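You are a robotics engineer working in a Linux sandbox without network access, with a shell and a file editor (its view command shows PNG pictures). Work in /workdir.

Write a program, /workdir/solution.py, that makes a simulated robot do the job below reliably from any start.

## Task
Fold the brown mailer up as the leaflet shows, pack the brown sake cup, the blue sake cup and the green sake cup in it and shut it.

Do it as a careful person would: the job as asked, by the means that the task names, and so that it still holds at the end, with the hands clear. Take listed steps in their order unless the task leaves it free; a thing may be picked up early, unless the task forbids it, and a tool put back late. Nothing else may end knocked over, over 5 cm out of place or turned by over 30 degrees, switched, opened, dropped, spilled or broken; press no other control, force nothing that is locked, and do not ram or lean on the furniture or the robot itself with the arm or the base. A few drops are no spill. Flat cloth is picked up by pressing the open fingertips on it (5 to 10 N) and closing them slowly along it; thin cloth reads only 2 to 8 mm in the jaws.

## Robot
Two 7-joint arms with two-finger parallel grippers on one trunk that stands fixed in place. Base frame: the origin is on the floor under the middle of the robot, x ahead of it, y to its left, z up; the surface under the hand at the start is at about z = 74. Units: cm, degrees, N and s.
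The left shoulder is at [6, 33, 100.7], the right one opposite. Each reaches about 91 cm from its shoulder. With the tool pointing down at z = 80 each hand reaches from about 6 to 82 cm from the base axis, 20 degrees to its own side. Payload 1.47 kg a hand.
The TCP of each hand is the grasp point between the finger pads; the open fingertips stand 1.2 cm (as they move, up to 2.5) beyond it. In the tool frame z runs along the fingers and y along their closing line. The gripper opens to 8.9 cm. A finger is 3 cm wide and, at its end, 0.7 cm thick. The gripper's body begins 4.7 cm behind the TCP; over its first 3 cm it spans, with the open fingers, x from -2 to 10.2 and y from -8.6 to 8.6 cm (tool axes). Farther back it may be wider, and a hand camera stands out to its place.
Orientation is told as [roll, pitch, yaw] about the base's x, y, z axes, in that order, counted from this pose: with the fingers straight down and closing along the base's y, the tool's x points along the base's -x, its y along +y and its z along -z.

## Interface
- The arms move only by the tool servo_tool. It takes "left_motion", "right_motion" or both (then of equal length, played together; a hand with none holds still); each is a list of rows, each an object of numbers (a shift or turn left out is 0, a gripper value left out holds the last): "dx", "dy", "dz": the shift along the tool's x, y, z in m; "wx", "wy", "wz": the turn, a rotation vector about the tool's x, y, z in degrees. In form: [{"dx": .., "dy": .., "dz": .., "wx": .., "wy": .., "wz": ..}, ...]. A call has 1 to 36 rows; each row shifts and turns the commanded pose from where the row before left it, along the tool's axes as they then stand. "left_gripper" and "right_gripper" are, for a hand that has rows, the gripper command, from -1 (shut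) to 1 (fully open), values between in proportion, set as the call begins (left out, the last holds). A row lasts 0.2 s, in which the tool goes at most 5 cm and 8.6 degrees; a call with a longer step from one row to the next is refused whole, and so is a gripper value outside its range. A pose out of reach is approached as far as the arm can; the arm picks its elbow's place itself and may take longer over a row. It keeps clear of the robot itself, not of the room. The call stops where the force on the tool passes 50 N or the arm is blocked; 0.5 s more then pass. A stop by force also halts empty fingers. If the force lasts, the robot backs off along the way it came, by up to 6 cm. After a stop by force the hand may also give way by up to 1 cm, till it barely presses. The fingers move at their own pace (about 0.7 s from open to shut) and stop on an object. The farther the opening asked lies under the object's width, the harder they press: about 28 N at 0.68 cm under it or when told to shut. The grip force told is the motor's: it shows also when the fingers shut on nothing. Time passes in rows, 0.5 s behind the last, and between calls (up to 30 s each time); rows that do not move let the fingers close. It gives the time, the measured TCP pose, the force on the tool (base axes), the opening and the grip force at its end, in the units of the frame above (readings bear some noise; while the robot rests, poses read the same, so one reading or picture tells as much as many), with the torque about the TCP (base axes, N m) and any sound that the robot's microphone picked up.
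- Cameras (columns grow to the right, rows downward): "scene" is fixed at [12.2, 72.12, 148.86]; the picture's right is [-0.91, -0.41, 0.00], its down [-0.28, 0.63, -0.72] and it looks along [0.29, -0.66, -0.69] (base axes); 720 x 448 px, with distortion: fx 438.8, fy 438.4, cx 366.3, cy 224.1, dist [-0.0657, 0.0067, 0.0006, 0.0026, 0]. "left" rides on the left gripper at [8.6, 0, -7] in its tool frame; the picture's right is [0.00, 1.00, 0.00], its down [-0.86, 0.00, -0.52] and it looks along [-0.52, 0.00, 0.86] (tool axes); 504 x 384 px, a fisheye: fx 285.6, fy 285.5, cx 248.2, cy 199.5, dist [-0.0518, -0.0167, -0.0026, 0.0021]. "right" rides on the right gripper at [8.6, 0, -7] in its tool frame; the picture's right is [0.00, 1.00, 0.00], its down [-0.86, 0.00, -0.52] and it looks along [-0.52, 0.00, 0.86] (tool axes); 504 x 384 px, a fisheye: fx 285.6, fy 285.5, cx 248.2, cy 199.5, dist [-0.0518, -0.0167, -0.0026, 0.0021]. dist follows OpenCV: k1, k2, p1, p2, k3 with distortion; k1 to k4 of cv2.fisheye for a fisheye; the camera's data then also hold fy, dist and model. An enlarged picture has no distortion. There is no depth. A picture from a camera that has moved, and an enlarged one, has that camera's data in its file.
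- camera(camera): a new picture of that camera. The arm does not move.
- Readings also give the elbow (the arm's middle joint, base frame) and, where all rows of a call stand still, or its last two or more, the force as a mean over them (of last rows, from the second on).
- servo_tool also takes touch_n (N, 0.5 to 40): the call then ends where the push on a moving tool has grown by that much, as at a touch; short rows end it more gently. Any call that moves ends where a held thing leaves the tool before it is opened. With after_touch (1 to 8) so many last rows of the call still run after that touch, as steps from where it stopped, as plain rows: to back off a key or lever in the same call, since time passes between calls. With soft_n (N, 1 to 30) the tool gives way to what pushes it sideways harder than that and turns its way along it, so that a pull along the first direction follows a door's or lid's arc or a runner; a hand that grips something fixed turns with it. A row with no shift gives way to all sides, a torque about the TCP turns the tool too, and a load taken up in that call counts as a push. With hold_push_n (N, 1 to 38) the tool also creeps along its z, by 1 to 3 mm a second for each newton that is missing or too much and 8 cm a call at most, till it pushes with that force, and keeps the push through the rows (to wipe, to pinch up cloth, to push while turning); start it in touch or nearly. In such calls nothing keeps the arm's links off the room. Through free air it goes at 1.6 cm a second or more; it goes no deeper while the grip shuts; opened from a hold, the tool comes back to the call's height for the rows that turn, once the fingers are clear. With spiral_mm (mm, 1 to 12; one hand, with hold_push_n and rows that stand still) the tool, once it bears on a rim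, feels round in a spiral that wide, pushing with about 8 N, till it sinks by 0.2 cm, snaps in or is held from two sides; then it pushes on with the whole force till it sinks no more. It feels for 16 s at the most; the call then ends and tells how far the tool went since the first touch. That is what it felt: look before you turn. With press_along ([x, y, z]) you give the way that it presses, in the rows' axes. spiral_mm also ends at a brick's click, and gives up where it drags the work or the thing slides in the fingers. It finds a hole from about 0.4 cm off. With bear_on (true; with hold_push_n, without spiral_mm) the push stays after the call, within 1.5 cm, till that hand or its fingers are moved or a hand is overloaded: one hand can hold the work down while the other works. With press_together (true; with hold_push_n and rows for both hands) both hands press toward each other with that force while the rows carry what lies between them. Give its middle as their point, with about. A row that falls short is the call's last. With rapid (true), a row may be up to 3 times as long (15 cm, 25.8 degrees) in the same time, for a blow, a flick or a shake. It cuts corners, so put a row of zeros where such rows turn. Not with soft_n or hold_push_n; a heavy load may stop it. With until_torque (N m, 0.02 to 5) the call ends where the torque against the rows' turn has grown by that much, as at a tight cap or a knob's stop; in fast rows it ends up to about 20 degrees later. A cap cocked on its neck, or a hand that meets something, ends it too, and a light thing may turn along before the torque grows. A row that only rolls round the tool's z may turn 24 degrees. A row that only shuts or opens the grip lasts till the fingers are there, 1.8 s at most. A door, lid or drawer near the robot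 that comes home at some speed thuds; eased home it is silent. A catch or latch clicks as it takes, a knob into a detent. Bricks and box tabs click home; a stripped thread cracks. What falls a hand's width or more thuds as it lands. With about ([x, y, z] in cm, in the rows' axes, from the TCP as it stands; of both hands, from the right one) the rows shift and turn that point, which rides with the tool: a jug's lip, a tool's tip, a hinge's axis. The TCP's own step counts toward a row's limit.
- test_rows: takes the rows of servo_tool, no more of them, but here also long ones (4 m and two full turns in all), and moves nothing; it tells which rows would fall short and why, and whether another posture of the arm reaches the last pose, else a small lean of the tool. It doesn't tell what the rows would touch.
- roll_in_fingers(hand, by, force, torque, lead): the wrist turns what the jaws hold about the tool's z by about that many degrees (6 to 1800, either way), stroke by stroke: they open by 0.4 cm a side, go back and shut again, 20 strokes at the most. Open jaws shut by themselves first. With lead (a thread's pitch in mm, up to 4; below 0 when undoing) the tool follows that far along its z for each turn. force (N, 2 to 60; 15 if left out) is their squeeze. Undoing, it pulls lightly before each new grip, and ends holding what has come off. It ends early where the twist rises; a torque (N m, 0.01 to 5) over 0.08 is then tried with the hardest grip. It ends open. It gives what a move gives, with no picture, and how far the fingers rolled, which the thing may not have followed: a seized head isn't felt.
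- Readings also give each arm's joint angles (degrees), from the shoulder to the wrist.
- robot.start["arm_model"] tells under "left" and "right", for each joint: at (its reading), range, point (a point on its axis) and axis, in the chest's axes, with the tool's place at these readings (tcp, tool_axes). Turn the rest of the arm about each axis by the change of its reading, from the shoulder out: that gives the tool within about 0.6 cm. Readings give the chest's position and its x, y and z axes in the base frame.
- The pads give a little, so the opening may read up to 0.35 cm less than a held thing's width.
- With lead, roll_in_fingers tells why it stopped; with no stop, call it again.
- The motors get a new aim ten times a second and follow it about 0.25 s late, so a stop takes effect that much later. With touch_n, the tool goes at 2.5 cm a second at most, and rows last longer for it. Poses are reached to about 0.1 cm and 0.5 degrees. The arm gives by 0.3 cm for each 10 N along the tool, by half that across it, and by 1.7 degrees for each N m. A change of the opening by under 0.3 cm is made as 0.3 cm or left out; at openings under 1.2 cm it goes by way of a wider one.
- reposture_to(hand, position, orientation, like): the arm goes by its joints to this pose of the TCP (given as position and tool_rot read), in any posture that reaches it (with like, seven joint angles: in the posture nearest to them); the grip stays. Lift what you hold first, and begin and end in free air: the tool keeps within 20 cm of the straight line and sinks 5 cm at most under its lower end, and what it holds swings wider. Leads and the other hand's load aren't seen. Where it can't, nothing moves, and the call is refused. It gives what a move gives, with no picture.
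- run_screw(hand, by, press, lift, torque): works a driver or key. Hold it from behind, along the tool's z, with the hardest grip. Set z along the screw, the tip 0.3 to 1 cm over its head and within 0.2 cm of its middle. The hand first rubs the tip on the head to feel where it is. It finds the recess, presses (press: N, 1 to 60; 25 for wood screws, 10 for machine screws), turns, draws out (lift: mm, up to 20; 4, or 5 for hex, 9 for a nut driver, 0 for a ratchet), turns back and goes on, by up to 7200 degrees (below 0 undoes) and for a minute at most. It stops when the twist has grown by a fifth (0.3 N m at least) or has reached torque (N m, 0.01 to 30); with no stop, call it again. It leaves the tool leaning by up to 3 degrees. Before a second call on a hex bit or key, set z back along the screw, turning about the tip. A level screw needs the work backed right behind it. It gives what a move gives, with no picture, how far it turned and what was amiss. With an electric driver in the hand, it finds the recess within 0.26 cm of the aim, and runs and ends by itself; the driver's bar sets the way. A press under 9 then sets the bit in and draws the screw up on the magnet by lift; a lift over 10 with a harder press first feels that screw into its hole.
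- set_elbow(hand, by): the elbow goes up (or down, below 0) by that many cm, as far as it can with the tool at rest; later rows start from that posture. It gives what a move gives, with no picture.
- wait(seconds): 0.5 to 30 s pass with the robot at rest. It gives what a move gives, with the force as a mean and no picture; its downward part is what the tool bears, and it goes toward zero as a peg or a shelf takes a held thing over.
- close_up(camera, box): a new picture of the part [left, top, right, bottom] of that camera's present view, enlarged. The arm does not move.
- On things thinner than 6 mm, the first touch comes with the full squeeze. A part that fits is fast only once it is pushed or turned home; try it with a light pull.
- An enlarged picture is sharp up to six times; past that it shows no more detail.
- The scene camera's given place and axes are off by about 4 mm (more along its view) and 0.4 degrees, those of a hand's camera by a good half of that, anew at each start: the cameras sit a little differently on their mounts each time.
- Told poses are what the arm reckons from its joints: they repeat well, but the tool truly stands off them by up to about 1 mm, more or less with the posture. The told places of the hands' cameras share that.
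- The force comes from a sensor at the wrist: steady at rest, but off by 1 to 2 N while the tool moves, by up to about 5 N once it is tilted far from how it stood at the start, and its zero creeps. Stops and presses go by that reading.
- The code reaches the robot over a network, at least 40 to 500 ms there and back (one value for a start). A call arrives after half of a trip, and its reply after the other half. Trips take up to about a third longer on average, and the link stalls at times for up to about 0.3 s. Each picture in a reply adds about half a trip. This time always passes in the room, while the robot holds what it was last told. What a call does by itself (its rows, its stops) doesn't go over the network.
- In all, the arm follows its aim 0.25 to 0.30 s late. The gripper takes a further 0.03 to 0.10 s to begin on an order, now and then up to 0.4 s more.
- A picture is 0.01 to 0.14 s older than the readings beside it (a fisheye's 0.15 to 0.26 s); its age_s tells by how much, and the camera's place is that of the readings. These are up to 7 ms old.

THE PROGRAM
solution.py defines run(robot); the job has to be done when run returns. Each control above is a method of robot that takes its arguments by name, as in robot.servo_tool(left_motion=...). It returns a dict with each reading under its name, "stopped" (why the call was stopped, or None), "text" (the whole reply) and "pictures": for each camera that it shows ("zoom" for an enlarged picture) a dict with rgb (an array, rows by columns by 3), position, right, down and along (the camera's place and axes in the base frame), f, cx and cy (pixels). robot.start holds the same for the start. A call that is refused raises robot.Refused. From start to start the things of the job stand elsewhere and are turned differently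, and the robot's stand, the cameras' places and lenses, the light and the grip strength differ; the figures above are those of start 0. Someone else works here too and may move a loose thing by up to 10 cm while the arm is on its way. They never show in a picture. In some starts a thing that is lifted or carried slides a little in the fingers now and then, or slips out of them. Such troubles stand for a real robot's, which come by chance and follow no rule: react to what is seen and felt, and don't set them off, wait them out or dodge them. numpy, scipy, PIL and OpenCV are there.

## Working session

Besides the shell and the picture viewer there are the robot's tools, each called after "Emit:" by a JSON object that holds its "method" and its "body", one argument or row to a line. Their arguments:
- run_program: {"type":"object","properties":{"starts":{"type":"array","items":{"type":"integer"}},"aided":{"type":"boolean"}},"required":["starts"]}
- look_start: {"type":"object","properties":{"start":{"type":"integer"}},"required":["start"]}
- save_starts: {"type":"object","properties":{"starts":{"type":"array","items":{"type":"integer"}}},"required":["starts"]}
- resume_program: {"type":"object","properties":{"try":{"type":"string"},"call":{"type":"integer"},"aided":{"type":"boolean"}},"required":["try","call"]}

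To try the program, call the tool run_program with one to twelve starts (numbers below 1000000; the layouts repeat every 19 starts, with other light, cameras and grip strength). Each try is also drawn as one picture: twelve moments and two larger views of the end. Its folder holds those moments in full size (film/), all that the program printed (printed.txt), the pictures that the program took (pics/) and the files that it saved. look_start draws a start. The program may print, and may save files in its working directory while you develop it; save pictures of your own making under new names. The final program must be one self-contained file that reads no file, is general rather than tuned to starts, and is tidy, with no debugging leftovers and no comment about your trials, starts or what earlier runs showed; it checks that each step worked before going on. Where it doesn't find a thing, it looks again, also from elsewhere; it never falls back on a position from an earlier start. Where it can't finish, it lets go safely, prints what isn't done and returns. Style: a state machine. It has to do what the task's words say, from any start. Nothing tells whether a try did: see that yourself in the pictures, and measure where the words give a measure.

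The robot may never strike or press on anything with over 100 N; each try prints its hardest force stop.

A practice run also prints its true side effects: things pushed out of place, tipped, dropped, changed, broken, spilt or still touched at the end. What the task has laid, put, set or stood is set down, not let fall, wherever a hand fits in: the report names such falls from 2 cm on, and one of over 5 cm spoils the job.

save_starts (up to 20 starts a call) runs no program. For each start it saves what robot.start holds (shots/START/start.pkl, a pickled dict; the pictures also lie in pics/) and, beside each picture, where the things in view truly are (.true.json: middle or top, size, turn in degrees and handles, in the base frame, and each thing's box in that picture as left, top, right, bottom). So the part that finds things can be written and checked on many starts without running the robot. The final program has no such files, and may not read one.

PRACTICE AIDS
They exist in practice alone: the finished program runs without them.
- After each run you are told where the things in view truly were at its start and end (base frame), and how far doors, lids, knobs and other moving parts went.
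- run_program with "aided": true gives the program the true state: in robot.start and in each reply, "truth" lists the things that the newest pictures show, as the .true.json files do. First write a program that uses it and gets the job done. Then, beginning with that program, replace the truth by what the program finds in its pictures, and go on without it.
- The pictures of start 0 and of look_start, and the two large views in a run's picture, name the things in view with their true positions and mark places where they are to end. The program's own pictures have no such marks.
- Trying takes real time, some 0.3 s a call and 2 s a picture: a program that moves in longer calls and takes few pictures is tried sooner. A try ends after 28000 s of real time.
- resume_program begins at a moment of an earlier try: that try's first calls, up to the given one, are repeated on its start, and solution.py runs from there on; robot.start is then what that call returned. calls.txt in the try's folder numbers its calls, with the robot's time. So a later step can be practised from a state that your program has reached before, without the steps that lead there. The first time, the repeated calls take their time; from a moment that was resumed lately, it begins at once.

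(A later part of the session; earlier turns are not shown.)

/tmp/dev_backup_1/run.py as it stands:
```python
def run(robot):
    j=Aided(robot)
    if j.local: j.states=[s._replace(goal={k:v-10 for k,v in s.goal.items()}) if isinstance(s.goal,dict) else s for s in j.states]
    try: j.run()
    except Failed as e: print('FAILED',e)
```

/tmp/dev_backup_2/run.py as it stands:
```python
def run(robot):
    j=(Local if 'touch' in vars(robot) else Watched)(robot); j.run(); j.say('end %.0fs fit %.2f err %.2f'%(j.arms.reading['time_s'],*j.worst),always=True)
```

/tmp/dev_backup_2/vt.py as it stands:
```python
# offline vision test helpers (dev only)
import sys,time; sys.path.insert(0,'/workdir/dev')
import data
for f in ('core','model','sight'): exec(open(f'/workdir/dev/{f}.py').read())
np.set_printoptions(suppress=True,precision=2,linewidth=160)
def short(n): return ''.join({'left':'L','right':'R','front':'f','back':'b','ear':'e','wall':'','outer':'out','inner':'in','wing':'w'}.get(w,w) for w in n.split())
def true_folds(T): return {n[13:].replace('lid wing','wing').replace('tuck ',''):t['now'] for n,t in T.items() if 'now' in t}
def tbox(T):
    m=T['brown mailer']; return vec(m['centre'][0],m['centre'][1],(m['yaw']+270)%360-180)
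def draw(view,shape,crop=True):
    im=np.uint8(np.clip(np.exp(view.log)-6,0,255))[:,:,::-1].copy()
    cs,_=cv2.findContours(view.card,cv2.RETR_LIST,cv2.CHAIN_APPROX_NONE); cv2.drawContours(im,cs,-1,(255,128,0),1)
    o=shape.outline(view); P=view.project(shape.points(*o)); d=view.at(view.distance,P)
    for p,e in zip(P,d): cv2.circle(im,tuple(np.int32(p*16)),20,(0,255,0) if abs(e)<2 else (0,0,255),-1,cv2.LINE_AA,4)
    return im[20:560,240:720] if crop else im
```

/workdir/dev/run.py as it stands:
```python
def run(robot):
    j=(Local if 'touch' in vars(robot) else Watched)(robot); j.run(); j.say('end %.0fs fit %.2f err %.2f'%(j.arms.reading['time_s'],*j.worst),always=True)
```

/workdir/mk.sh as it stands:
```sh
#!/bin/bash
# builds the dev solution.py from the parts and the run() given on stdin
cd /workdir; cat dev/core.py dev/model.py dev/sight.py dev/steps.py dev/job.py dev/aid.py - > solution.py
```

Emit:
{"method": "run_program", "body": {
  "starts": [1001,2017,3042,4100],
  "aided": false
}}

```text
start 1001: the program ran to its end; ended at 1394 s after 498 calls; force stops 0; side effects: none; picture: runs/040_start1001/film.png
truly, at the start (base frame, cm): brown mailer middle [33.5, 17.3, 74.1], turned -111.0 degrees; sake cup middle [47.5, -21.7, 76.8], turned -92.0 degrees; brown mailer inside top [33.9, 17.2, 74.3], turned -111.0 degrees; sake cup middle [39.0, -21.4, 76.8], turned -92.0 degrees; sake cup middle [30.6, -21.1, 76.8], turned -92.0 degrees; brown mailer back wall middle [41.3, 14.3, 74.1], turned to -0.0 degrees (shut 90.0, open 0.0); order board middle [39.0, -21.4, 74.4], turned -92.0 degrees; brown mailer left back ear middle [45.3, 25.3, 74.1], turned to 0.0 degrees (shut 90.0, open 0.0); brown mailer lid middle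 [48.9, 11.4, 74.1], turned to -0.0 degrees (shut 90.0, open 0.0); brown mailer left lid wing middle [52.8, 21.7, 74.1], turned to 0.0 degrees (shut 90.0, open 0.0); brown mailer left outer wall middle [38.2, 29.4, 74.1], turned to -0.0 degrees (shut 90.0, open 0.0); brown mailer left wall top middle [39.4, 32.7, 74.1], turned to -0.0 degrees (shut 90.0, open 0.0); brown mailer right back ear middle [36.9, 3.4, 74.1], turned to 0.0 degrees (shut 90.0, open 0.0); brown mailer front wall middle [25.8, 20.3, 74.1], turned to 0.0 degrees (shut 90.0, open 0.0); brown mailer tuck flap middle [56.1, 8.6, 74.1], turned to -0.0 degrees (shut 90.0, open 0.0); brown mailer left inner wall middle [40.7, 35.9, 74.1], turned to -0.0 degrees (shut 90.0, open 0.0)
truly, at the end (base frame, cm): brown mailer left wall top middle [42.2, 16.7, 80.4], turned to 94.3 degrees (shut 90.0, open 0.0); brown mailer right wall top middle [42.0, -2.4, 80.4], turned to 93.9 degrees (shut 90.0, open 0.0); brown mailer left lid wing middle [42.4, 15.6, 77.9], turned to 96.5 degrees (shut 90.0, open 0.0); brown mailer right lid wing middle [42.1, -1.5, 77.9], turned to 92.5 degrees (shut 90.0, open 0.0); brown mailer left outer wall middle [42.2, 17.0, 77.3], turned to 89.6 degrees (shut 90.0, open 0.0); brown mailer right outer wall middle [42.0, -2.7, 77.3], turned to 89.6 degrees (shut 90.0, open 0.0); brown mailer left inner wall middle [42.2, 16.3, 77.3], turned to 85.0 degrees (shut 90.0, open 0.0); brown mailer right inner wall middle [42.0, -2.0, 77.3], turned to 85.4 degrees (shut 90.0, open 0.0); brown mailer lid middle [42.1, 7.1, 80.2], turned to 91.4 degrees (shut 90.0, open 0.0); brown mailer front wall middle [36.9, 7.2, 77.3], turned to 89.2 degrees (shut 90.0, open 0.0); brown mailer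 back wall middle [47.2, 7.1, 77.3], turned to 91.2 degrees (shut 90.0, open 0.0); order board middle [39.0, -21.4, 74.4], turned -92.0 degrees; mailer leaflet middle [77.6, 17.6, 87.3], turned -95.0 degrees
truly, parts that move: brown mailer back wall turns from 90 (shut) to 0 (open) degrees: -0 at the start, -0 to 138.1 on the way, 91.2 at the end; brown mailer left back ear turns from 90 (shut) to 0 (open) degrees: 0 at the start, -5.1 to 135 on the way, 89.5 at the end; brown mailer lid turns from 90 (shut) to 0 (open) degrees: -0 at the start, -2.7 to 91.5 on the way, 91.4 at the end; brown mailer left lid wing turns from 90 (shut) to 0 (open) degrees: 0 at the start, -0.4 to 163.8 on the way, 96.5 at the end; brown mailer left outer wall turns from 90 (shut) to 0 (open) degrees: -0 at the start, -0 to 90.4 on the way, 89.6 at the end; brown mailer left wall top turns from 90 (shut) to 0 (open) degrees: -0 at the start, -0 to 98.4 on the way, 94.3 at the end; brown mailer right back ear turns from 90 (shut) to 0 (open) degrees: 0 at the start, -5.1 to 135.2 on the way, 89.4 at the end; brown mailer front wall turns from 90 (shut) to 0 (open) degrees: 0 at the start, 0 to 139.9 on the way, 89.2 at the end

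start 2017: the program ran to its end; ended at 767 s after 298 calls; force stops 0; side effects: none; picture: runs/040_start2017/film.png
truly, at the start (base frame, cm): brown mailer middle [36.3, 18.4, 74.1], turned -118.0 degrees; sake cup middle [44.1, -20.6, 76.8], turned -86.0 degrees; brown mailer inside top [36.6, 18.2, 74.3], turned -118.0 degrees; sake cup middle [35.6, -21.2, 76.8], turned -86.0 degrees; sake cup middle [27.1, -21.8, 76.8], turned -86.0 degrees; brown mailer back wall middle [43.6, 14.5, 74.1], turned to -0.0 degrees (shut 90.0, open 0.0); brown mailer lid middle [50.8, 10.7, 74.1], turned to -0.0 degrees (shut 90.0, open 0.0); brown mailer right back ear middle [37.9, 4.2, 74.1], turned to 0.0 degrees (shut 90.0, open 0.0); brown mailer right lid wing middle [45.6, 1.0, 74.1], turned to 0.0 degrees (shut 90.0, open 0.0); brown mailer left back ear middle [49.0, 25.0, 74.1], turned to 0.0 degrees (shut 90.0, open 0.0); brown mailer left lid wing middle [56.0, 20.4, 74.1], turned to 0.0 degrees (shut 90.0, open 0.0); brown mailer tuck flap middle [57.6, 7.0, 74.1], turned to -0.0 degrees (shut 90.0, open 0.0); brown mailer right outer wall middle [30.2, 7.0, 74.1], turned to -0.0 degrees (shut 90.0, open 0.0); brown mailer left outer wall middle [42.4, 29.9, 74.1], turned to -0.0 degrees (shut 90.0, open 0.0); brown mailer front wall middle [29.0, 22.3, 74.1], turned to 0.0 degrees (shut 90.0, open 0.0); brown mailer right wall top middle [28.5, 3.9, 74.1], turned to -0.0 degrees (shut 90.0, open 0.0)
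truly, at the end (base frame, cm): brown mailer middle [41.8, 19.6, 74.1], turned -91.0 degrees; sake cup middle [44.1, -20.6, 76.8], turned -86.0 degrees; brown mailer inside top [42.2, 19.6, 74.3], turned -91.0 degrees; sake cup middle [35.6, -21.2, 76.8], turned -86.0 degrees; sake cup middle [27.1, -21.8, 76.8], turned -86.0 degrees; brown mailer tuck flap middle [48.1, 19.5, 92.8], turned to 31.2 degrees (shut 90.0, open 0.0); brown mailer left lid wing middle [48.7, 30.5, 85.3], turned to -0.1 degrees (shut 90.0, open 0.0); brown mailer right lid wing middle [48.4, 8.5, 85.3], turned to 0.1 degrees (shut 90.0, open 0.0); brown mailer lid middle [48.6, 19.5, 85.3], turned to 1.3 degrees (shut 90.0, open 0.0); brown mailer right inner wall middle [41.5, 4.8, 78.4], turned to 59.9 degrees (shut 90.0, open 0.0); brown mailer left front ear middle [38.4, 29.3, 77.5], turned to 85.4 degrees (shut 90.0, open 0.0); brown mailer left back ear middle [45.3, 29.6, 77.5], turned to 77.0 degrees (shut 90.0, open 0.0); brown mailer right front ear middle [38.1, 10.0, 77.5], turned to 84.0 degrees (shut 90.0, open 0.0); brown mailer right back ear middle [45.0, 9.7, 77.5], turned to 79.9 degrees (shut 90.0, open 0.0); brown mailer right wall top middle [41.5, 3.4, 75.5], turned to 51.9 degrees (shut 90.0, open 0.0); brown mailer right outer wall middle [41.6, 6.7, 74.7], turned to 9.4 degrees (shut 90.0, open 0.0)
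truly, parts that move: brown mailer back wall turns from 90 (shut) to 0 (open) degrees: -0 at the start, -0 to 137.7 on the way, 81 at the end; brown mailer lid turns from 90 (shut) to 0 (open) degrees: -0 at the start, -1.6 to 12.9 on the way, 1.3 at the end; brown mailer right back ear turns from 90 (shut) to 0 (open) degrees: 0 at the start, -4.5 to 137.1 on the way, 79.9 at the end; brown mailer right lid wing turns from 90 (shut) to 0 (open) degrees: 0 at the start, 0 to 0.1 on the way, 0.1 at the end; brown mailer left back ear turns from 90 (shut) to 0 (open) degrees: 0 at the start, -4.5 to 133.6 on the way, 77 at the end; brown mailer left lid wing turns from 90 (shut) to 0 (open) degrees: 0 at the start, -1.3 to 0.6 on the way, -0.1 at the end; brown mailer tuck flap turns from 90 (shut) to 0 (open) degrees: -0 at the start, -0 to 68 on the way, 31.2 at the end; brown mailer right outer wall turns from 90 (shut) to 0 (open) degrees: -0 at the start, -4.5 to 93.1 on the way, 9.4 at the end
Trouble with "lock the right inner wall": the right inner wall did not click home.
Trouble with "lock the right inner wall": the right inner wall did not click home.
Trouble with "lock the right inner wall": the right inner wall did not click home.
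Stopped: could not lock the right inner wall.
Not done: lock the right inner wall; raise the left outer wall; lock the left inner wall; pack the brown cup; pack the blue cup; pack the green cup; fold the tuck flap; fold the right wing; fold the left wing; shut the lid

start 3042: the program ran to its end; ended at 95 s after 44 calls; force stops 0; side effects: none; picture: runs/040_start3042/film.png
truly, at the start (base frame, cm): brown mailer middle [37.4, 18.8, 74.1], turned -91.0 degrees; sake cup middle [47.8, -20.5, 76.8], turned -82.0 degrees; brown mailer inside top [37.8, 18.8, 74.3], turned -91.0 degrees; sake cup middle [39.4, -21.7, 76.8], turned -82.0 degrees; sake cup middle [30.9, -22.8, 76.8], turned -82.0 degrees; brown mailer tuck flap middle [61.6, 18.4, 74.1], turned to -0.0 degrees (shut 90.0, open 0.0); mailer leaflet middle [77.4, 12.3, 87.3], turned -90.0 degrees; brown mailer lid middle [53.9, 18.5, 74.1], turned to -0.0 degrees (shut 90.0, open 0.0); brown mailer left lid wing middle [54.0, 29.5, 74.1], turned to 0.0 degrees (shut 90.0, open 0.0); order board middle [39.4, -21.7, 74.4], turned -82.0 degrees; brown mailer right lid wing middle [53.7, 7.5, 74.1], turned to 0.0 degrees (shut 90.0, open 0.0); brown mailer back wall middle [45.7, 18.6, 74.1], turned to -0.0 degrees (shut 90.0, open 0.0); brown mailer left back ear middle [45.8, 30.4, 74.1], turned to 0.0 degrees (shut 90.0, open 0.0); brown mailer right back ear middle [45.4, 6.9, 74.1], turned to 0.0 degrees (shut 90.0, open 0.0); brown mailer right inner wall middle [37.1, -1.1, 74.1], turned to -0.0 degrees (shut 90.0, open 0.0); brown mailer right wall top middle [37.1, 2.3, 74.1], turned to -0.0 degrees (shut 90.0, open 0.0)
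truly, at the end (base frame, cm): brown mailer middle [35.9, 16.5, 74.2], turned -91.0 degrees; sake cup middle [47.8, -20.5, 76.8], turned -82.0 degrees; brown mailer inside top [36.3, 16.5, 74.3], turned -91.0 degrees; sake cup middle [39.4, -21.7, 76.8], turned -82.0 degrees; sake cup middle [30.9, -22.8, 76.8], turned -82.0 degrees; brown mailer left back ear middle [44.2, 28.1, 74.2], turned to 0.0 degrees (shut 90.0, open 0.0); brown mailer right back ear middle [43.9, 4.6, 74.2], turned to 0.0 degrees (shut 90.0, open 0.0); brown mailer left wall top middle [36.0, 33.0, 74.2], turned to -0.0 degrees (shut 90.0, open 0.0); brown mailer right wall top middle [35.7, 0.0, 74.2], turned to 0.0 degrees (shut 90.0, open 0.0); brown mailer left outer wall middle [36.0, 29.5, 74.2], turned to 0.0 degrees (shut 90.0, open 0.0); brown mailer left inner wall middle [36.1, 36.3, 74.2], turned to -0.0 degrees (shut 90.0, open 0.0); brown mailer right outer wall middle [35.8, 3.5, 74.2], turned to 0.0 degrees (shut 90.0, open 0.0); brown mailer right inner wall middle [35.7, -3.4, 74.2], turned to -0.0 degrees (shut 90.0, open 0.0); brown mailer right lid wing middle [52.2, 5.3, 74.2], turned to 0.0 degrees (shut 90.0, open 0.0); brown mailer left lid wing middle [52.4, 27.3, 74.2], turned to 0.0 degrees (shut 90.0, open 0.0); brown mailer left front ear middle [27.8, 28.3, 74.2], turned to 0.0 degrees (shut 90.0, open 0.0)
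truly, parts that move: brown mailer tuck flap turns from 90 (shut) to 0 (open) degrees: -0 at the start, -0 to -0 on the way, -0 at the end; brown mailer lid turns from 90 (shut) to 0 (open) degrees: -0 at the start, -0 to -0 on the way, 0 at the end; brown mailer left lid wing turns from 90 (shut) to 0 (open) degrees: 0 at the start, 0 to 0 on the way, 0 at the end; brown mailer right lid wing turns from 90 (shut) to 0 (open) degrees: 0 at the start, 0 to 0 on the way, 0 at the end; brown mailer back wall turns from 90 (shut) to 0 (open) degrees: -0 at the start, -0 to -0 on the way, -0 at the end; brown mailer left back ear turns from 90 (shut) to 0 (open) degrees: 0 at the start, 0 to 0 on the way, 0 at the end; brown mailer right back ear turns from 90 (shut) to 0 (open) degrees: 0 at the start, 0 to 0 on the way, 0 at the end; brown mailer right inner wall turns from 90 (shut) to 0 (open) degrees: -0 at the start, -0 to -0 on the way, -0 at the end
Trouble with "fold up the front wall": the right hand does not reach its place.
Trouble with "fold up the front wall": the right hand does not reach its place.
Trouble with "fold up the front wall": the right hand does not reach its place.
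Stopped: could not fold up the front wall.
Not done: fold up the front wall; lift the tuck flap; fold up the back wall; fold in the left ears; fold in the right ears; raise the right outer wall; lock the right inner wall; raise the left outer wall; lock the left inner wall; pack the brown cup; pack the blue cup; pack the green cup; fold the tuck flap; fold the right wing; fold the left wing; shut the lid

start 4100: the program ran to its end; ended at 101 s after 43 calls; force stops 0; side effects: none; picture: runs/040_start4100/film.png
truly, at the start (base frame, cm): brown mailer middle [40.1, 16.0, 74.1], turned -79.0 degrees; sake cup middle [43.9, -21.7, 76.8], turned -97.0 degrees; brown mailer inside top [40.4, 16.1, 74.3], turned -79.0 degrees; sake cup middle [35.5, -20.6, 76.8], turned -97.0 degrees; sake cup middle [27.1, -19.6, 76.8], turned -97.0 degrees; brown mailer tuck flap middle [63.8, 20.8, 74.1], turned to -0.0 degrees (shut 90.0, open 0.0); brown mailer lid middle [56.2, 19.2, 74.1], turned to -0.0 degrees (shut 90.0, open 0.0); brown mailer left lid wing middle [54.0, 30.0, 74.1], turned to 0.0 degrees (shut 90.0, open 0.0); mailer leaflet middle [78.4, 12.5, 87.3], turned -86.0 degrees; brown mailer back wall middle [48.2, 17.6, 74.1], turned to -0.0 degrees (shut 90.0, open 0.0); brown mailer left back ear middle [45.7, 29.1, 74.1], turned to 0.0 degrees (shut 90.0, open 0.0); brown mailer right lid wing middle [58.3, 8.4, 74.1], turned to 0.0 degrees (shut 90.0, open 0.0); order board middle [35.5, -20.6, 74.4], turned -97.0 degrees; brown mailer right back ear middle [50.4, 6.1, 74.1], turned to 0.0 degrees (shut 90.0, open 0.0); brown mailer left outer wall middle [37.5, 28.7, 74.1], turned to -0.0 degrees (shut 90.0, open 0.0);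 brown mailer right inner wall middle [44.0, -3.5, 74.1], turned to -0.0 degrees (shut 90.0, open 0.0)
truly, at the end (base frame, cm): brown mailer middle [36.1, 16.2, 74.2], turned -89.0 degrees; sake cup middle [43.9, -21.7, 76.8], turned -97.0 degrees; brown mailer inside top [36.5, 16.2, 74.3], turned -89.0 degrees; sake cup middle [35.5, -20.6, 76.8], turned -97.0 degrees; sake cup middle [27.1, -19.6, 76.8], turned -97.0 degrees; brown mailer left back ear middle [44.1, 28.1, 74.2], turned to 0.0 degrees (shut 90.0, open 0.0); brown mailer right back ear middle [44.5, 4.6, 74.2], turned to 0.0 degrees (shut 90.0, open 0.0); brown mailer right wall top middle [36.4, -0.3, 74.2], turned to 0.0 degrees (shut 90.0, open 0.0); brown mailer left wall top middle [35.8, 32.6, 74.2], turned to 0.0 degrees (shut 90.0, open 0.0); brown mailer right outer wall middle [36.3, 3.2, 74.2], turned to 0.0 degrees (shut 90.0, open 0.0); brown mailer right inner wall middle [36.5, -3.7, 74.2], turned to 0.0 degrees (shut 90.0, open 0.0); brown mailer left outer wall middle [35.9, 29.2, 74.2], turned to -0.0 degrees (shut 90.0, open 0.0); brown mailer left inner wall middle [35.8, 36.0, 74.2], turned to 0.0 degrees (shut 90.0, open 0.0); brown mailer left lid wing middle [52.4, 27.5, 74.2], turned to 0.0 degrees (shut 90.0, open 0.0); brown mailer right lid wing middle [52.7, 5.4, 74.2], turned to 0.0 degrees (shut 90.0, open 0.0); brown mailer right front ear middle [28.2, 4.3, 74.2], turned to 0.0 degrees (shut 90.0, open 0.0)
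truly, parts that move: brown mailer tuck flap turns from 90 (shut) to 0 (open) degrees: -0 at the start, -0 to -0 on the way, -0 at the end; brown mailer lid turns from 90 (shut) to 0 (open) degrees: -0 at the start, -0 to -0 on the way, 0 at the end; brown mailer left lid wing turns from 90 (shut) to 0 (open) degrees: 0 at the start, 0 to 0 on the way, 0 at the end; brown mailer back wall turns from 90 (shut) to 0 (open) degrees: -0 at the start, -0 to -0 on the way, -0 at the end; brown mailer left back ear turns from 90 (shut) to 0 (open) degrees: 0 at the start, 0 to 0 on the way, 0 at the end; brown mailer right lid wing turns from 90 (shut) to 0 (open) degrees: 0 at the start, 0 to 0 on the way, 0 at the end; brown mailer right back ear turns from 90 (shut) to 0 (open) degrees: 0 at the start, 0 to 0 on the way, 0 at the end; brown mailer left outer wall turns from 90 (shut) to 0 (open) degrees: -0 at the start, -0 to -0 on the way, -0 at the end
Trouble with "fold up the front wall": the right hand does not reach its place.
Trouble with "fold up the front wall": the right hand does not reach its place.
Trouble with "fold up the front wall": the right hand does not reach its place.
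Stopped: could not fold up the front wall.
Not done: fold up the front wall; lift the tuck flap; fold up the back wall; fold in the left ears; fold in the right ears; raise the right outer wall; lock the right inner wall; raise the left outer wall; lock the left inner wall; pack the brown cup; pack the blue cup; pack the green cup; fold the tuck flap; fold the right wing; fold the left wing; shut the lid
```

View /workdir/runs/040_start2017/film.png

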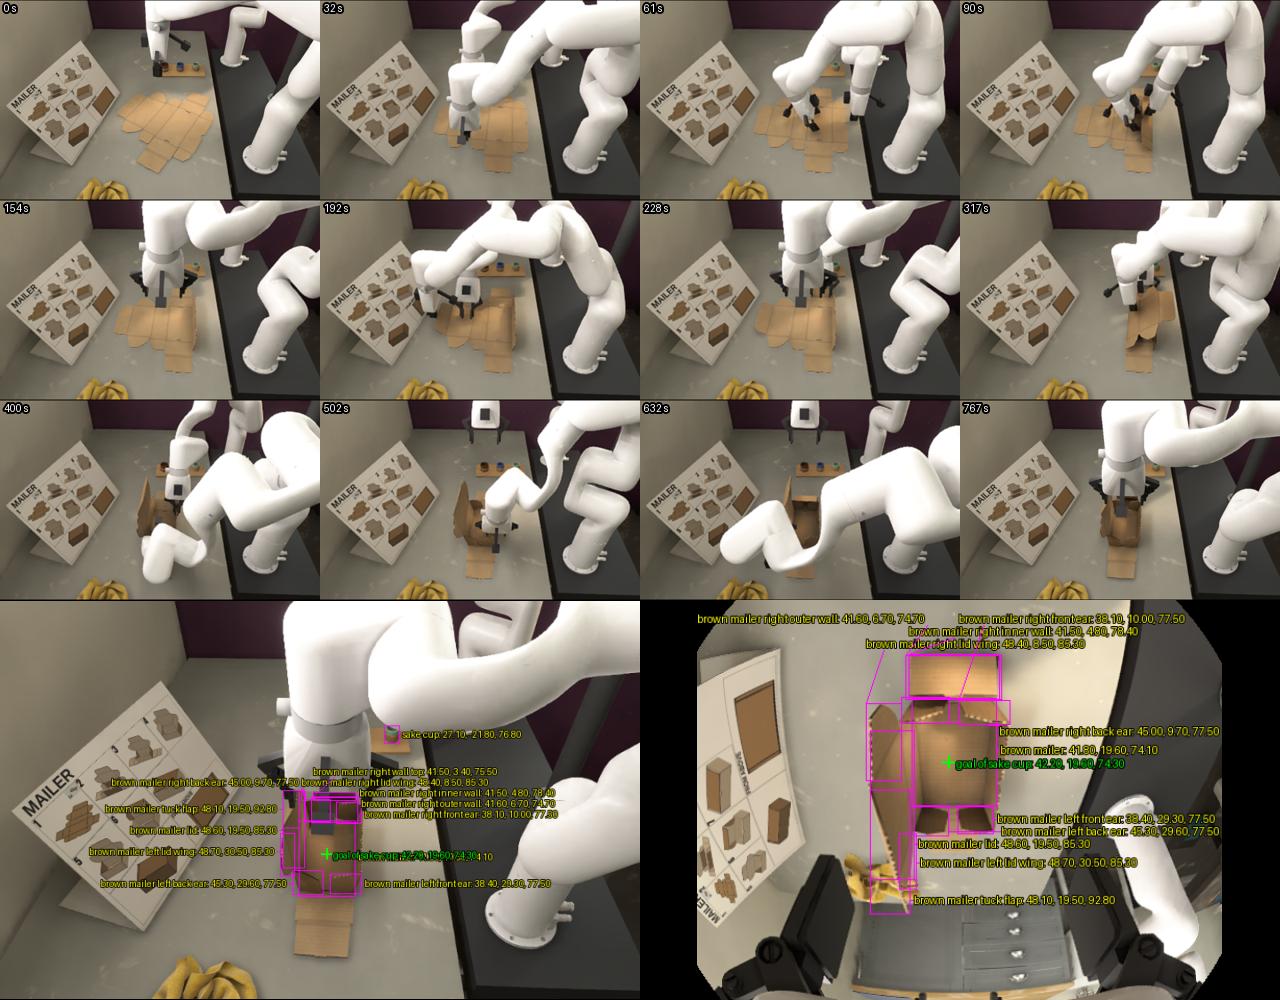

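```bash
cd /workdir && cut -c1-230 runs/040_start3042/calls.txt | head -46; echo; grep -n "" runs/040_start2017/calls.txt | sed -n '150,215p' | cut -c1-120
```

```text
1 4.8 s servo_tool
2 9.3 s servo_tool
3 10.6 s servo_tool
4 11.8 s wait
5 11.9 s camera
6 13.3 s wait
7 13.5 s camera
8 19.4 s servo_tool
9 23.1 s servo_tool
10 26.0 s servo_tool
11 29.5 s servo_tool
12 31.2 s servo_tool
13 33.7 s servo_tool
14 36.2 s servo_tool
15 38.0 s servo_tool
16 39.2 s wait
17 39.6 s camera
18 40.9 s wait
19 41.1 s camera
20 47.2 s servo_tool
21 48.9 s servo_tool
22 53.8 s servo_tool
23 54.7 s servo_tool
24 56.8 s servo_tool
25 57.9 s wait
26 58.1 s camera
27 59.4 s wait
28 59.6 s camera
29 65.9 s servo_tool
30 67.6 s servo_tool
31 72.5 s servo_tool
32 74.3 s servo_tool
33 75.5 s wait
34 75.7 s camera
35 77.0 s wait
36 77.2 s camera
37 83.3 s servo_tool
38 85.0 s servo_tool
39 89.9 s servo_tool
40 91.9 s servo_tool
41 93.1 s wait
42 93.3 s camera
43 94.6 s wait
44 94.8 s camera

150:150 460.6 s servo_tool
151:151 466.2 s servo_tool
152:152 474.8 s wait
153:153 476.4 s servo_tool
154:154 481.4 s servo_tool
155:155 483.0 s servo_tool
156:156 484.2 s servo_tool
157:157 487.2 s servo_tool
158:158 489.1 s servo_tool
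159:159 490.2 s wait
160:160 490.3 s camera
161:161 491.5 s wait
162:162 491.6 s camera
163:163 498.6 s servo_tool
164:164 501.6 s servo_tool
165:165 503.2 s servo_tool
166:166 507.7 s servo_tool
167:167 509.3 s servo_tool
168:168 510.3 s servo_tool
169:169 511.9 s servo_tool
170:170 516.3 s servo_tool
171:171 531.9 s wait
172:172 535.5 s servo_tool
173:173 536.5 s servo_tool
174:174 540.5 s servo_tool
175:175 541.4 s servo_tool
176:176 543.0 s servo_tool
177:177 544.2 s servo_tool
178:178 547.2 s servo_tool
179:179 549.2 s servo_tool
180:180 550.3 s wait
181:181 550.4 s camera
182:182 551.6 s wait
183:183 551.7 s camera
184:184 559.4 s servo_tool
185:185 563.0 s servo_tool
186:186 564.8 s servo_tool
187:187 566.2 s servo_tool
188:188 572.1 s servo_tool
189:189 575.5 s servo_tool
190:190 576.7 s servo_tool
191:191 578.9 s servo_tool
192:192 579.9 s servo_tool
193:193 580.9 s servo_tool
194:194 581.9 s servo_tool
195:195 583.6 s servo_tool
196:196 584.6 s servo_tool
197:197 585.6 s servo_tool
198:198 586.6 s servo_tool
199:199 588.0 s servo_tool
200:200 589.0 s servo_tool
201:201 590.0 s servo_tool
202:202 591.6 s servo_tool
203:203 592.8 s servo_tool
204:204 594.5 s servo_tool
205:205 595.7 s servo_tool
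206:206 597.1 s servo_tool
207:207 598.3 s servo_tool
208:208 599.3 s servo_tool
209:209 601.9 s servo_tool
210:210 604.9 s servo_tool
211:211 606.1 s servo_tool
212:212 607.5 s servo_tool
213:213 613.0 s servo_tool
214:214 614.6 s servo_tool
215:215 615.8 s servo_tool
```

```bash
cd /workdir && cp solution.py tmp/final_040.py && ./mk.sh < dev/run.py
```

```text
(no output)
```

Emit:
{"method": "run_program", "body": {
  "starts": [3042,2017],
  "aided": true
}}

```text
start 3042: the program ran to its end; ended at 93 s after 43 calls; force stops 0; side effects: none; picture: runs/041_start3042/film.png
truly, at the start (base frame, cm): brown mailer middle [37.4, 18.8, 74.1], turned -91.0 degrees; sake cup middle [47.8, -20.5, 76.8], turned -82.0 degrees; brown mailer inside top [37.8, 18.8, 74.3], turned -91.0 degrees; sake cup middle [39.4, -21.7, 76.8], turned -82.0 degrees; sake cup middle [30.9, -22.8, 76.8], turned -82.0 degrees; brown mailer tuck flap middle [61.6, 18.4, 74.1], turned to -0.0 degrees (shut 90.0, open 0.0); mailer leaflet middle [77.4, 12.3, 87.3], turned -90.0 degrees; brown mailer lid middle [53.9, 18.5, 74.1], turned to -0.0 degrees (shut 90.0, open 0.0); brown mailer left lid wing middle [54.0, 29.5, 74.1], turned to 0.0 degrees (shut 90.0, open 0.0); order board middle [39.4, -21.7, 74.4], turned -82.0 degrees; brown mailer right lid wing middle [53.7, 7.5, 74.1], turned to 0.0 degrees (shut 90.0, open 0.0); brown mailer back wall middle [45.7, 18.6, 74.1], turned to -0.0 degrees (shut 90.0, open 0.0); brown mailer left back ear middle [45.8, 30.4, 74.1], turned to 0.0 degrees (shut 90.0, open 0.0); brown mailer right back ear middle [45.4, 6.9, 74.1], turned to 0.0 degrees (shut 90.0, open 0.0); brown mailer right inner wall middle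 [37.1, -1.1, 74.1], turned to -0.0 degrees (shut 90.0, open 0.0); brown mailer right wall top middle [37.1, 2.3, 74.1], turned to -0.0 degrees (shut 90.0, open 0.0)
truly, at the end (base frame, cm): brown mailer middle [35.9, 16.5, 74.2], turned -91.0 degrees; sake cup middle [47.8, -20.5, 76.8], turned -82.0 degrees; brown mailer inside top [36.3, 16.5, 74.3], turned -91.0 degrees; sake cup middle [39.4, -21.7, 76.8], turned -82.0 degrees; sake cup middle [30.9, -22.8, 76.8], turned -82.0 degrees; brown mailer left back ear middle [44.2, 28.1, 74.2], turned to 0.0 degrees (shut 90.0, open 0.0); brown mailer right back ear middle [43.9, 4.6, 74.2], turned to 0.0 degrees (shut 90.0, open 0.0); brown mailer left wall top middle [36.1, 33.0, 74.2], turned to -0.0 degrees (shut 90.0, open 0.0); brown mailer right wall top middle [35.7, 0.0, 74.2], turned to 0.0 degrees (shut 90.0, open 0.0); brown mailer left outer wall middle [36.0, 29.5, 74.2], turned to 0.0 degrees (shut 90.0, open 0.0); brown mailer left inner wall middle [36.1, 36.4, 74.2], turned to -0.0 degrees (shut 90.0, open 0.0); brown mailer right outer wall middle [35.7, 3.5, 74.2], turned to -0.0 degrees (shut 90.0, open 0.0); brown mailer right inner wall middle [35.6, -3.4, 74.2], turned to 0.0 degrees (shut 90.0, open 0.0); brown mailer right lid wing middle [52.2, 5.3, 74.2], turned to 0.0 degrees (shut 90.0, open 0.0); brown mailer left lid wing middle [52.4, 27.3, 74.2], turned to -0.0 degrees (shut 90.0, open 0.0); brown mailer left front ear middle [27.8, 28.3, 74.2], turned to 0.0 degrees (shut 90.0, open 0.0)
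truly, parts that move: brown mailer tuck flap turns from 90 (shut) to 0 (open) degrees: -0 at the start, -0 to -0 on the way, -0 at the end; brown mailer lid turns from 90 (shut) to 0 (open) degrees: -0 at the start, -0 to -0 on the way, 0 at the end; brown mailer left lid wing turns from 90 (shut) to 0 (open) degrees: 0 at the start, 0 to 0 on the way, -0 at the end; brown mailer right lid wing turns from 90 (shut) to 0 (open) degrees: 0 at the start, 0 to 0 on the way, 0 at the end; brown mailer back wall turns from 90 (shut) to 0 (open) degrees: -0 at the start, -0 to -0 on the way, -0 at the end; brown mailer left back ear turns from 90 (shut) to 0 (open) degrees: 0 at the start, 0 to 0 on the way, 0 at the end; brown mailer right back ear turns from 90 (shut) to 0 (open) degrees: 0 at the start, 0 to 0 on the way, 0 at the end; brown mailer right inner wall turns from 90 (shut) to 0 (open) degrees: -0 at the start, -0 to -0 on the way, 0 at the end
  r 46.5 [-8.1 -7.2 25.9] F [-0. -0. -0.] e24.0/15 o 0.0 
Trouble with "fold up the front wall": the right hand does not reach its place.
  r 63.8 [-8.  -6.9 25.9] F [-0.  0. -0.] e24.1/15 o 0.0 
Trouble with "fold up the front wall": the right hand does not reach its place.
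  r 81.2 [-7.9 -6.9 25.9] F [0. 0. 0.] e24.1/15 o 0.0 
Trouble with "fold up the front wall": the right hand does not reach its place.
Stopped: could not fold up the front wall.
Not done: fold up the front wall; lift the tuck flap; fold up the back wall; fold in the left ears; fold in the right ears; raise the right outer wall; lock the right inner wall; raise the left outer wall; lock the left inner wall; pack the brown cup; pack the blue cup; pack the green cup; fold the tuck flap; fold the right wing; fold the left wing; shut the lid
end 90s fit 0.96 err 0.14

start 2017: the program ran to its end; ended at 1125 s after 474 calls; force stops 0; side effects: none; picture: runs/041_start2017/film.png
truly, at the start (base frame, cm): brown mailer middle [36.3, 18.4, 74.1], turned -118.0 degrees; sake cup middle [44.1, -20.6, 76.8], turned -86.0 degrees; brown mailer inside top [36.6, 18.2, 74.3], turned -118.0 degrees; sake cup middle [35.6, -21.2, 76.8], turned -86.0 degrees; sake cup middle [27.1, -21.8, 76.8], turned -86.0 degrees; brown mailer back wall middle [43.6, 14.5, 74.1], turned to -0.0 degrees (shut 90.0, open 0.0); brown mailer lid middle [50.8, 10.7, 74.1], turned to -0.0 degrees (shut 90.0, open 0.0); brown mailer right back ear middle [37.9, 4.2, 74.1], turned to 0.0 degrees (shut 90.0, open 0.0); brown mailer right lid wing middle [45.6, 1.0, 74.1], turned to 0.0 degrees (shut 90.0, open 0.0); brown mailer left back ear middle [49.0, 25.0, 74.1], turned to 0.0 degrees (shut 90.0, open 0.0); brown mailer left lid wing middle [56.0, 20.4, 74.1], turned to 0.0 degrees (shut 90.0, open 0.0); brown mailer tuck flap middle [57.6, 7.0, 74.1], turned to -0.0 degrees (shut 90.0, open 0.0); brown mailer right outer wall middle [30.2, 7.0, 74.1], turned to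 -0.0 degrees (shut 90.0, open 0.0); brown mailer left outer wall middle [42.4, 29.9, 74.1], turned to -0.0 degrees (shut 90.0, open 0.0); brown mailer front wall middle [29.0, 22.3, 74.1], turned to 0.0 degrees (shut 90.0, open 0.0); brown mailer right wall top middle [28.5, 3.9, 74.1], turned to -0.0 degrees (shut 90.0, open 0.0)
truly, at the end (base frame, cm): brown mailer left wall top middle [42.1, 16.4, 80.5], turned to 85.9 degrees (shut 90.0, open 0.0); brown mailer right wall top middle [41.6, -2.6, 80.4], turned to 93.9 degrees (shut 90.0, open 0.0); brown mailer right lid wing middle [41.8, -1.6, 77.9], turned to 94.4 degrees (shut 90.0, open 0.0); brown mailer left lid wing middle [42.2, 15.4, 77.9], turned to 93.5 degrees (shut 90.0, open 0.0); brown mailer right outer wall middle [41.6, -3.0, 77.3], turned to 89.6 degrees (shut 90.0, open 0.0); brown mailer left outer wall middle [42.1, 16.7, 77.3], turned to 89.6 degrees (shut 90.0, open 0.0); brown mailer left inner wall middle [42.1, 16.0, 77.4], turned to 93.4 degrees (shut 90.0, open 0.0); brown mailer right inner wall middle [41.6, -2.3, 77.3], turned to 85.4 degrees (shut 90.0, open 0.0); brown mailer lid middle [41.9, 6.9, 80.2], turned to 91.4 degrees (shut 90.0, open 0.0); brown mailer front wall middle [36.7, 7.0, 77.3], turned to 89.2 degrees (shut 90.0, open 0.0); brown mailer back wall middle [47.0, 6.7, 77.3], turned to 91.2 degrees (shut 90.0, open 0.0); order board middle [35.6, -21.2, 74.4], turned -86.0 degrees; mailer leaflet middle [78.7, 17.5, 87.3], turned -103.0 degrees
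truly, parts that move: brown mailer back wall turns from 90 (shut) to 0 (open) degrees: -0 at the start, -0 to 137.5 on the way, 91.2 at the end; brown mailer lid turns from 90 (shut) to 0 (open) degrees: -0 at the start, -2.2 to 91.5 on the way, 91.4 at the end; brown mailer right back ear turns from 90 (shut) to 0 (open) degrees: 0 at the start, -4.2 to 136.8 on the way, 89.5 at the end; brown mailer right lid wing turns from 90 (shut) to 0 (open) degrees: 0 at the start, 0 to 164.3 on the way, 94.4 at the end; brown mailer left back ear turns from 90 (shut) to 0 (open) degrees: 0 at the start, -4.2 to 132.8 on the way, 89.5 at the end; brown mailer left lid wing turns from 90 (shut) to 0 (open) degrees: 0 at the start, -0.5 to 162.8 on the way, 93.5 at the end; brown mailer tuck flap turns from 90 (shut) to 0 (open) degrees: -0 at the start, -0 to 139.3 on the way, 88.2 at the end; brown mailer right outer wall turns from 90 (shut) to 0 (open) degrees: -0 at the start, -0 to 93.1 on the way, 89.6 at the end
end 1122s fit 0.80 err 0.17
```

```bash
cd /workdir && grep -v "^  [lr] " runs/041_start2017/log.txt | cut -c1-200; echo; grep -n "click" runs/041_start2017/log.txt; awk '/Rout=5/{f=1} f{print; n++} n>32{exit}' runs/041_start2017/log.txt | cut -c1-140
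```

```text
11s (36.3 18.5 -28) q93    
38s (35.5 16.8 -2) q95    
152s (35.4 16.8 -2) q93  f=84  arms 13.3 t89 L6 R6
216s (35.5 16.8 -2) q95  flap=30  
334s (35.4 16.8 -1) q91  b=81  
356s (42.1 19.9 -0) q86    
418s (42.3 19.8 -0) q85  b=74 Lfe=82(86) Lbe=82(77) Lout=-7(0) Lin=7(0)  
484s (42.3 19.9 -0) q83  Rfe=82(84) Rbe=82(80)  
546s (42.3 19.9 -0) q80  Rout=50(51)  
   598.9 heard: click
   top pressed F -1 12
613s (42.2 19.8 -0) q83  b=88 Rfe=89(89) Rbe=89(89) Rout=95(90) Rtop=89(94) Rin=89(85)  
642s (46.2 6.0 -0) q90  Rfe=79(89)  
698s (46.3 5.9 -1) q94  Lout=46 Ltop=8(12)  
   745.0 heard: click
   top pressed F 5 -0
760s (46.5 6.0 -1) q91  Lfe=89(89) Lbe=89 Lout=89(90) Ltop=89(86) Lin=89(93)  
783s (41.8 6.9 -1) q92  f=90  
   cup seen [ 44.  -21.    0.5] [ 44.  -20.8   1. ] 0.99 yaw -45 [ 44.1 -20.6  76.8]
   cup down 0.12
826s (41.8 6.9 -1) q94   br(1.9 -3.8) 
   cup seen [ 35.5 -21.5   0.5] [ 35.6 -21.4   0.9] 0.96 yaw -45 [ 35.6 -21.2  76.8]
   cup down 0.05
870s (41.8 6.9 -1) q95  Lfe=83(89) br(1.9 -4.4) bl(1.9 4.2) 
   cup seen [ 26.9 -22.    0.5] [ 27.1 -22.    1. ] 1.00 yaw -45 [ 27.1 -21.8  76.8]
   cup down 0.08
915s (41.8 6.9 -1) q93   br(1.9 -4.4) bl(1.7 4.0) gr(-1.3 1.0) 
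953s (41.9 6.9 -1) q90  flap=80(78)  
1006s (42.0 7.0 -1) q90  Lbe=82 Rbe=81 Rw=95(94)  
1060s (41.9 7.0 -1) q94  Lw=95(94)  
1122s (41.9 7.0 -2) q98  lid=91  
end 1122s fit 0.80 err 0.17

184:   598.9 heard: click
246:   745.0 heard: click
546s (42.3 19.9 -0) q80  Rout=50(51)  
  l 555.6 [10.4 13.6 16.3] F [ 0. -0. -0.] e0.1/0 o 7.01 
  l 559.3 [ 8.9  7.8 11.8] F [ 0. -0. -0.] e0.1/0 o 7.01 
  l 561.1 [ 8.8  7.3 11.4] F [ 0. -1. -0.] e0.1/0 o 0.29 
  l 562.5 [ 6.6  7.4 11.9] F [ 0. -0. -1.] e0.1/0 o 0.29 
  r 568.3 [ -1.5 -22.5   6.5] F [-1.  0.  0.] e0.1/0 o 0.0 
  r 571.7 [ -1.8 -11.8  10.4] F [-0.  0.  1.] e0.1/0 o 0.0 
  l 572.9 [ 5.1  7.4 12. ] F [ 0. -0.  0.] e0.1/0 o 0.29 
  r 575.1 [-1.9 -5.9  8.4] F [-1. -1.  2.] e0.1/0 o 0.0 
  r 576.1 [-1.8 -6.8  8.4] F [-0.  0.  2.] e0.1/0 o 2.08 
  r 577.2 [-1.9 -7.8  8.4] F [-1.  1.  2.] e0.1/0 o 4.19 
  r 578.2 [-1.8 -8.9  8.4] F [-1.  1.  2.] e0.1/0 o 6.32 
  r 579.8 [-1.1 -8.7  5.3] F [-2.  0.  2.] e0.0/0 o 6.32 
  r 580.8 [-1.1 -8.2  4.9] F [-1.  0.  2.] e0.1/0 o 5.52 
  r 581.8 [-0.9 -7.9  4.2] F [-0.  0.  2.] e0.1/0 o 4.77 
  r 582.9 [-0.8 -8.2  3.5] F [-1. -0.  3.] e0.2/0 o 3.92 
  r 584.3 [-0.8 -8.1  1.6] F [ 0. -1.  2.] e0.1/0 o 3.92 
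  r 585.3 [-0.9 -8.6  1.6] F [-0. -0. -1.] e0.1/0 o 3.01 
  r 586.8 [-0.9 -8.9  1.8] F [-1. -1. -1.] e0.1/0 o 2.37 
  r 588.4 [-0.8 -9.3  2.1] F [-1. -1. -2.] e0.1/0 o 1.79 
  r 589.6 [-0.9 -9.6  2.2] F [-1. -2. -2.] e0.1/0 o 0.91 
  r 591.4 [-0.8 -9.5  2.3] F [-1. -2.  0.] e0.1/0 o 0.96 
  r 592.6 [-0.8 -9.4  2.3] F [-0.  0.  0.] e0.0/0 o 1.36 
  r 594.0 [-0.8 -9.5  2.3] F [-0.  1.  0.] e0.0/0 o 2.96 
  r 595.2 [-1.8 -9.5  9.5] F [-1.  1.  0.] e0.0/0 o 2.96 
  r 596.2 [-0.5 -9.1  8.5] F [-0.  1.  0.] e0.1/0 o 0.0 
   598.9 heard: click
  r 598.9 [-0.4 -8.9  6.6] F [-2. -1. 12.] e0.8/0 o 0.0 
   top pressed F -1 12
  r 599.9 [-0.5 -9.1 10. ] F [-0.  1.  0.] e0.1/0 o 0.0 
  r 605.7 [  0.5 -15.7  28.7] F [-0.  1. -0.] e0.1/0 o 0.0 
  l 607.3 [ 5.1  7.5 12.1] F [ 0. -1. -0.] e0.1/0 o 4.99 
  l 608.5 [ 6.5 13.  16.4] F [ 0. -0. -1.] e0.1/0 o 4.99 
```

```bash
cd /workdir && sed -n 1,24p runs/041_start3042/log.txt | cut -c1-150; cat dev/ik.py; cat sim.sh; cat dev/sim.py
```

```text
  l 4.8 [ 40.05  30.27 105.22] F [-0. -0.  0.] e0.1/0 o 8.88 
  r 9.3 [ 39.92  -2.24 105.19] F [-0. -1.  0.] e0.1/0 o 8.88 
  l 10.6 [ 40.04  30.3  105.21] F [-0.  0. -0.] e0.1/0 o 8.88 
  r 10.6 [ 39.93  -2.27 105.18] F [-0. -1.  0.] e0.1/0 o 8.88 
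11s (37.4 18.7 -1) q97    
  l 19.1 [12.3 14.1  0.8] F [ 0.  0. -0.] e0.1/0 o 0.0 
  r 22.8 [ 12.3 -14.1   0.7] F [-0.  0.  0.] e0.1/0 o 0.0 
  l 25.7 [12.3 14.1  0. ] F [-0.  1.  2.] e0.1/0 o 0.0 
  r 25.7 [ 12.2 -14.1  -0. ] F [-1. -1.  2.] e0.1/0 o 0.0 
  l 29.1 [10.3 10.  -0. ] F [-0. -0.  0.] e0.0/0 o 0.0 
  r 29.1 [ 10.7 -16.   -0. ] F [0. 2. 2.] e0.1/0 o 0.0 
  l 30.8 [10.3 11.4  6. ] F [0. 0. 0.] e0.0/0 o 0.0 
  r 30.8 [ 10.7 -17.6   5.9] F [ 0.  0. -0.] e0.1/0 o 0.0 
  l 33.3 [ 6.  15.8 28.8] F [0. 0. 0.] e0.1/0 o 0.0 
  r 35.8 [  6.  -15.7  28.8] F [-0. -0.  0.] e0.1/0 o 0.0 
  l 37.6 [ 6.1 16.  30. ] F [-0. -0. -0.] e0.1/0 o 8.83 
  r 37.6 [  6.  -16.   29.9] F [-0. -0.  0.] e0.1/0 o 8.88 
38s (35.8 16.4 -1) q96    arms 14.5 t26 L4 R4
  r 46.5 [-8.1 -7.2 25.9] F [-0. -0. -0.] e24.0/15 o 0.0 
  l 48.2 [ 5.9 16.  30. ] F [-0. -0.  0.] e0.1/0 o 8.83 
  r 53.1 [  6.2 -15.8  28.7] F [-0. -0.  0.] e0.1/0 o 0.0 
  l 55.0 [ 5.9 16.  30. ] F [ 0. -0. -0.] e0.1/0 o 8.83 
  r 55.0 [  6.2 -16.1  29.9] F [-0. -0.  0.] e0.1/0 o 8.83 
55s (35.8 16.4 -1) q96    arms 10.9 t46 L4 R5
import numpy as np,pickle
from scipy.spatial.transform import Rotation as Rot
M=pickle.load(open('/workdir/shots/0/start.pkl','rb'))['arm_model']
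class Arm:
    def __init__(s,h):
        m=M['left' if h=='l' else 'right']; s.at=np.radians(m['at']); s.q=s.at.copy(); s.lo,s.hi=np.radians(m['range']).T
        s.P=np.array(m['point'])+[0,0,100.7]; s.A=np.array(m['axis']); s.A/=np.linalg.norm(s.A,axis=1)[:,None]; s.t=np.array(m['tcp'])+[0,0,100.7]; s.T=np.array(m['tool_axes']).T
    def fk(s,q):
        R=np.eye(3); t=np.zeros(3); P=[];A=[]
        Qs=Rot.from_rotvec(s.A*(q-s.at)[:,None]).as_matrix()
        for p,a,Q in zip(s.P,s.A,Qs):
            P.append(R@p+t); A.append(R@a); t=t+R@(p-Q@p); R=R@Q
        return R@s.t+t,R@s.T,np.array(P),np.array(A)
    def go(s,p,R):
        for i in range(14):
            x,Q,P,A=s.fk(s.q); e=np.r_[(p-x)/30,Rot.from_matrix(R@Q.T).as_rotvec()]
            J=np.vstack([np.cross(A,x-P).T/30,A.T]); Ji=J.T@np.linalg.inv(J@J.T+1e-4*np.eye(6))
            g=np.clip((s.lo+.35-s.q)/.35,0,2)-np.clip((s.q-s.hi+.35)/.35,0,2); g[2]-=.1*s.q[2]
            dq=Ji@e+(np.eye(7)-Ji@J)@g*(.06 if i<8 else 0); s.q=np.clip(s.q+dq*min(1,.3/(abs(dq).max()+1e-9)),s.lo,s.hi)
        s.elbow=P[3]; return np.linalg.norm(e[:3])*30+np.linalg.norm(e[3:])*15
#!/bin/bash
cd /workdir; ./mk.sh < ${2:-dev/run.py}
python3 -c "import sys; sys.path.insert(0,'dev'); import sim; sim.go($1)" 2>&1 | sed -E 's/[lr].pad[pm]\|[A-Za-z]+=([0-9]|[12][0-9])\.[0-9] //g; s/touch: //; s/np.float64//g' | grep -v '^   F'
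import sys; sys.path[:0]=['/workdir','/workdir/dev']
import standin, numpy as np
def load():
    g={}; exec(compile(open('/workdir/solution.py').read(),'solution.py','exec'),g); return g
def go(views=((-90,5),),cols=None,film=0,sheet={},**kw):
    r=standin.Robot(**kw); r.film=[]
    try: load()['run'](r)
    finally:
        P=r.frames if not film else [r.film[int(i)] for i in np.linspace(0,len(r.film)-1,film)]
        if P and views: r.sheet('/workdir/tmp/s.png',P,views,cols,**sheet)
    return r
```

```bash
cd /workdir && ls runs/040_start2017/pics | head -12 | tr '\n' ' '; ls runs/040_start2017/pics | wc -l; cat dev/replay.py dev/data.py; cat runs/040_start2017/pics/005_left.json 2>/dev/null | head -c 700
```

```text
000_left.json 000_left.png 000_right.json 000_right.png 000_scene.json 000_scene.png 006_left.json 006_left.png 008_right.json 008_right.png 022_left.json 022_left.png 54
# re-runs the recognition on a run's saved surveys (dev only): python3 dev/replay.py runs/xxx
exec(open('/workdir/dev/vt.py').read())
for f in ('steps','job'): exec(open(f'/workdir/dev/{f}.py').read())
J=Job.__new__(Job); USUAL={s.name:s.usual for s in J.plan()}
def views(l,pics):
    V=[View(h,p,l['mounts'][h]) for h,p in pics]; [v.balance(l['greys'][v.hand]) for v in V]; return V
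def replay(d):
    L=data.looks(d); s=Shape([*L[0]['box'],*L[0]['folds'].values()]); shown={}
    for i,l in enumerate(L[1:],1):
        low=l['folds']['lid']>60 and '038' in d; V=views(l,l['all'][-4:-2] if low else l['all'][-2:]); T={t['name']:t for t in l['truth']}; F=true_folds(T)
        slid=np.abs(s.values[:3]-l['box']).max()>2.2; U={} if slid else USUAL[l['state']]
        s=recognise(Shape([*l['box'],*s.values[3:]]),U,V)
        N={k:v for k,v in s.folds.items() if abs(v-shown.get(k,0))>6}; shown.update(N)
        print(i,'q%.2f'%s.fit,' '.join('%s=%.0f'%(short(k),v)+('(%.0f)'%F[k] if k in F else '') for k,v in N.items()),end=' | ')
    print(); return L,s
if __name__=='__main__' and len(sys.argv)>1:
    for d in sys.argv[1:]: replay(d)
# offline access to saved looks (dev only)
import pickle,glob,json,os,numpy as np,cv2
def cam(js):
    c=json.load(open(js)); c={k:(np.array(v,float) if isinstance(v,list) else v) for k,v in c.items()}
    c['rgb']=cv2.imread(js[:-5]+'.png')[:,:,::-1].copy(); c['file']=js[:-5]+'.png'; return c
def looks(d):
    L=pickle.load(open(d+'/looks.pkl','rb')); J=sorted([j for j in glob.glob(d+'/pics/*.json') if 'true' not in j],key=lambda j:int(os.path.basename(j).split('_')[0])); k=0
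    for l in L:
        l['pics']={}; l['all']=[]
        for name,pos in l['at']:
            for i in range(k,len(J)):
                if J[i].endswith(name+'.json') and np.linalg.norm(np.array(json.load(open(J[i]))['position'])-pos)<.02:
                    l['pics'][name]=cam(J[i]); l['all'].append((name,l['pics'][name])); k=i+1; break
    return L
```

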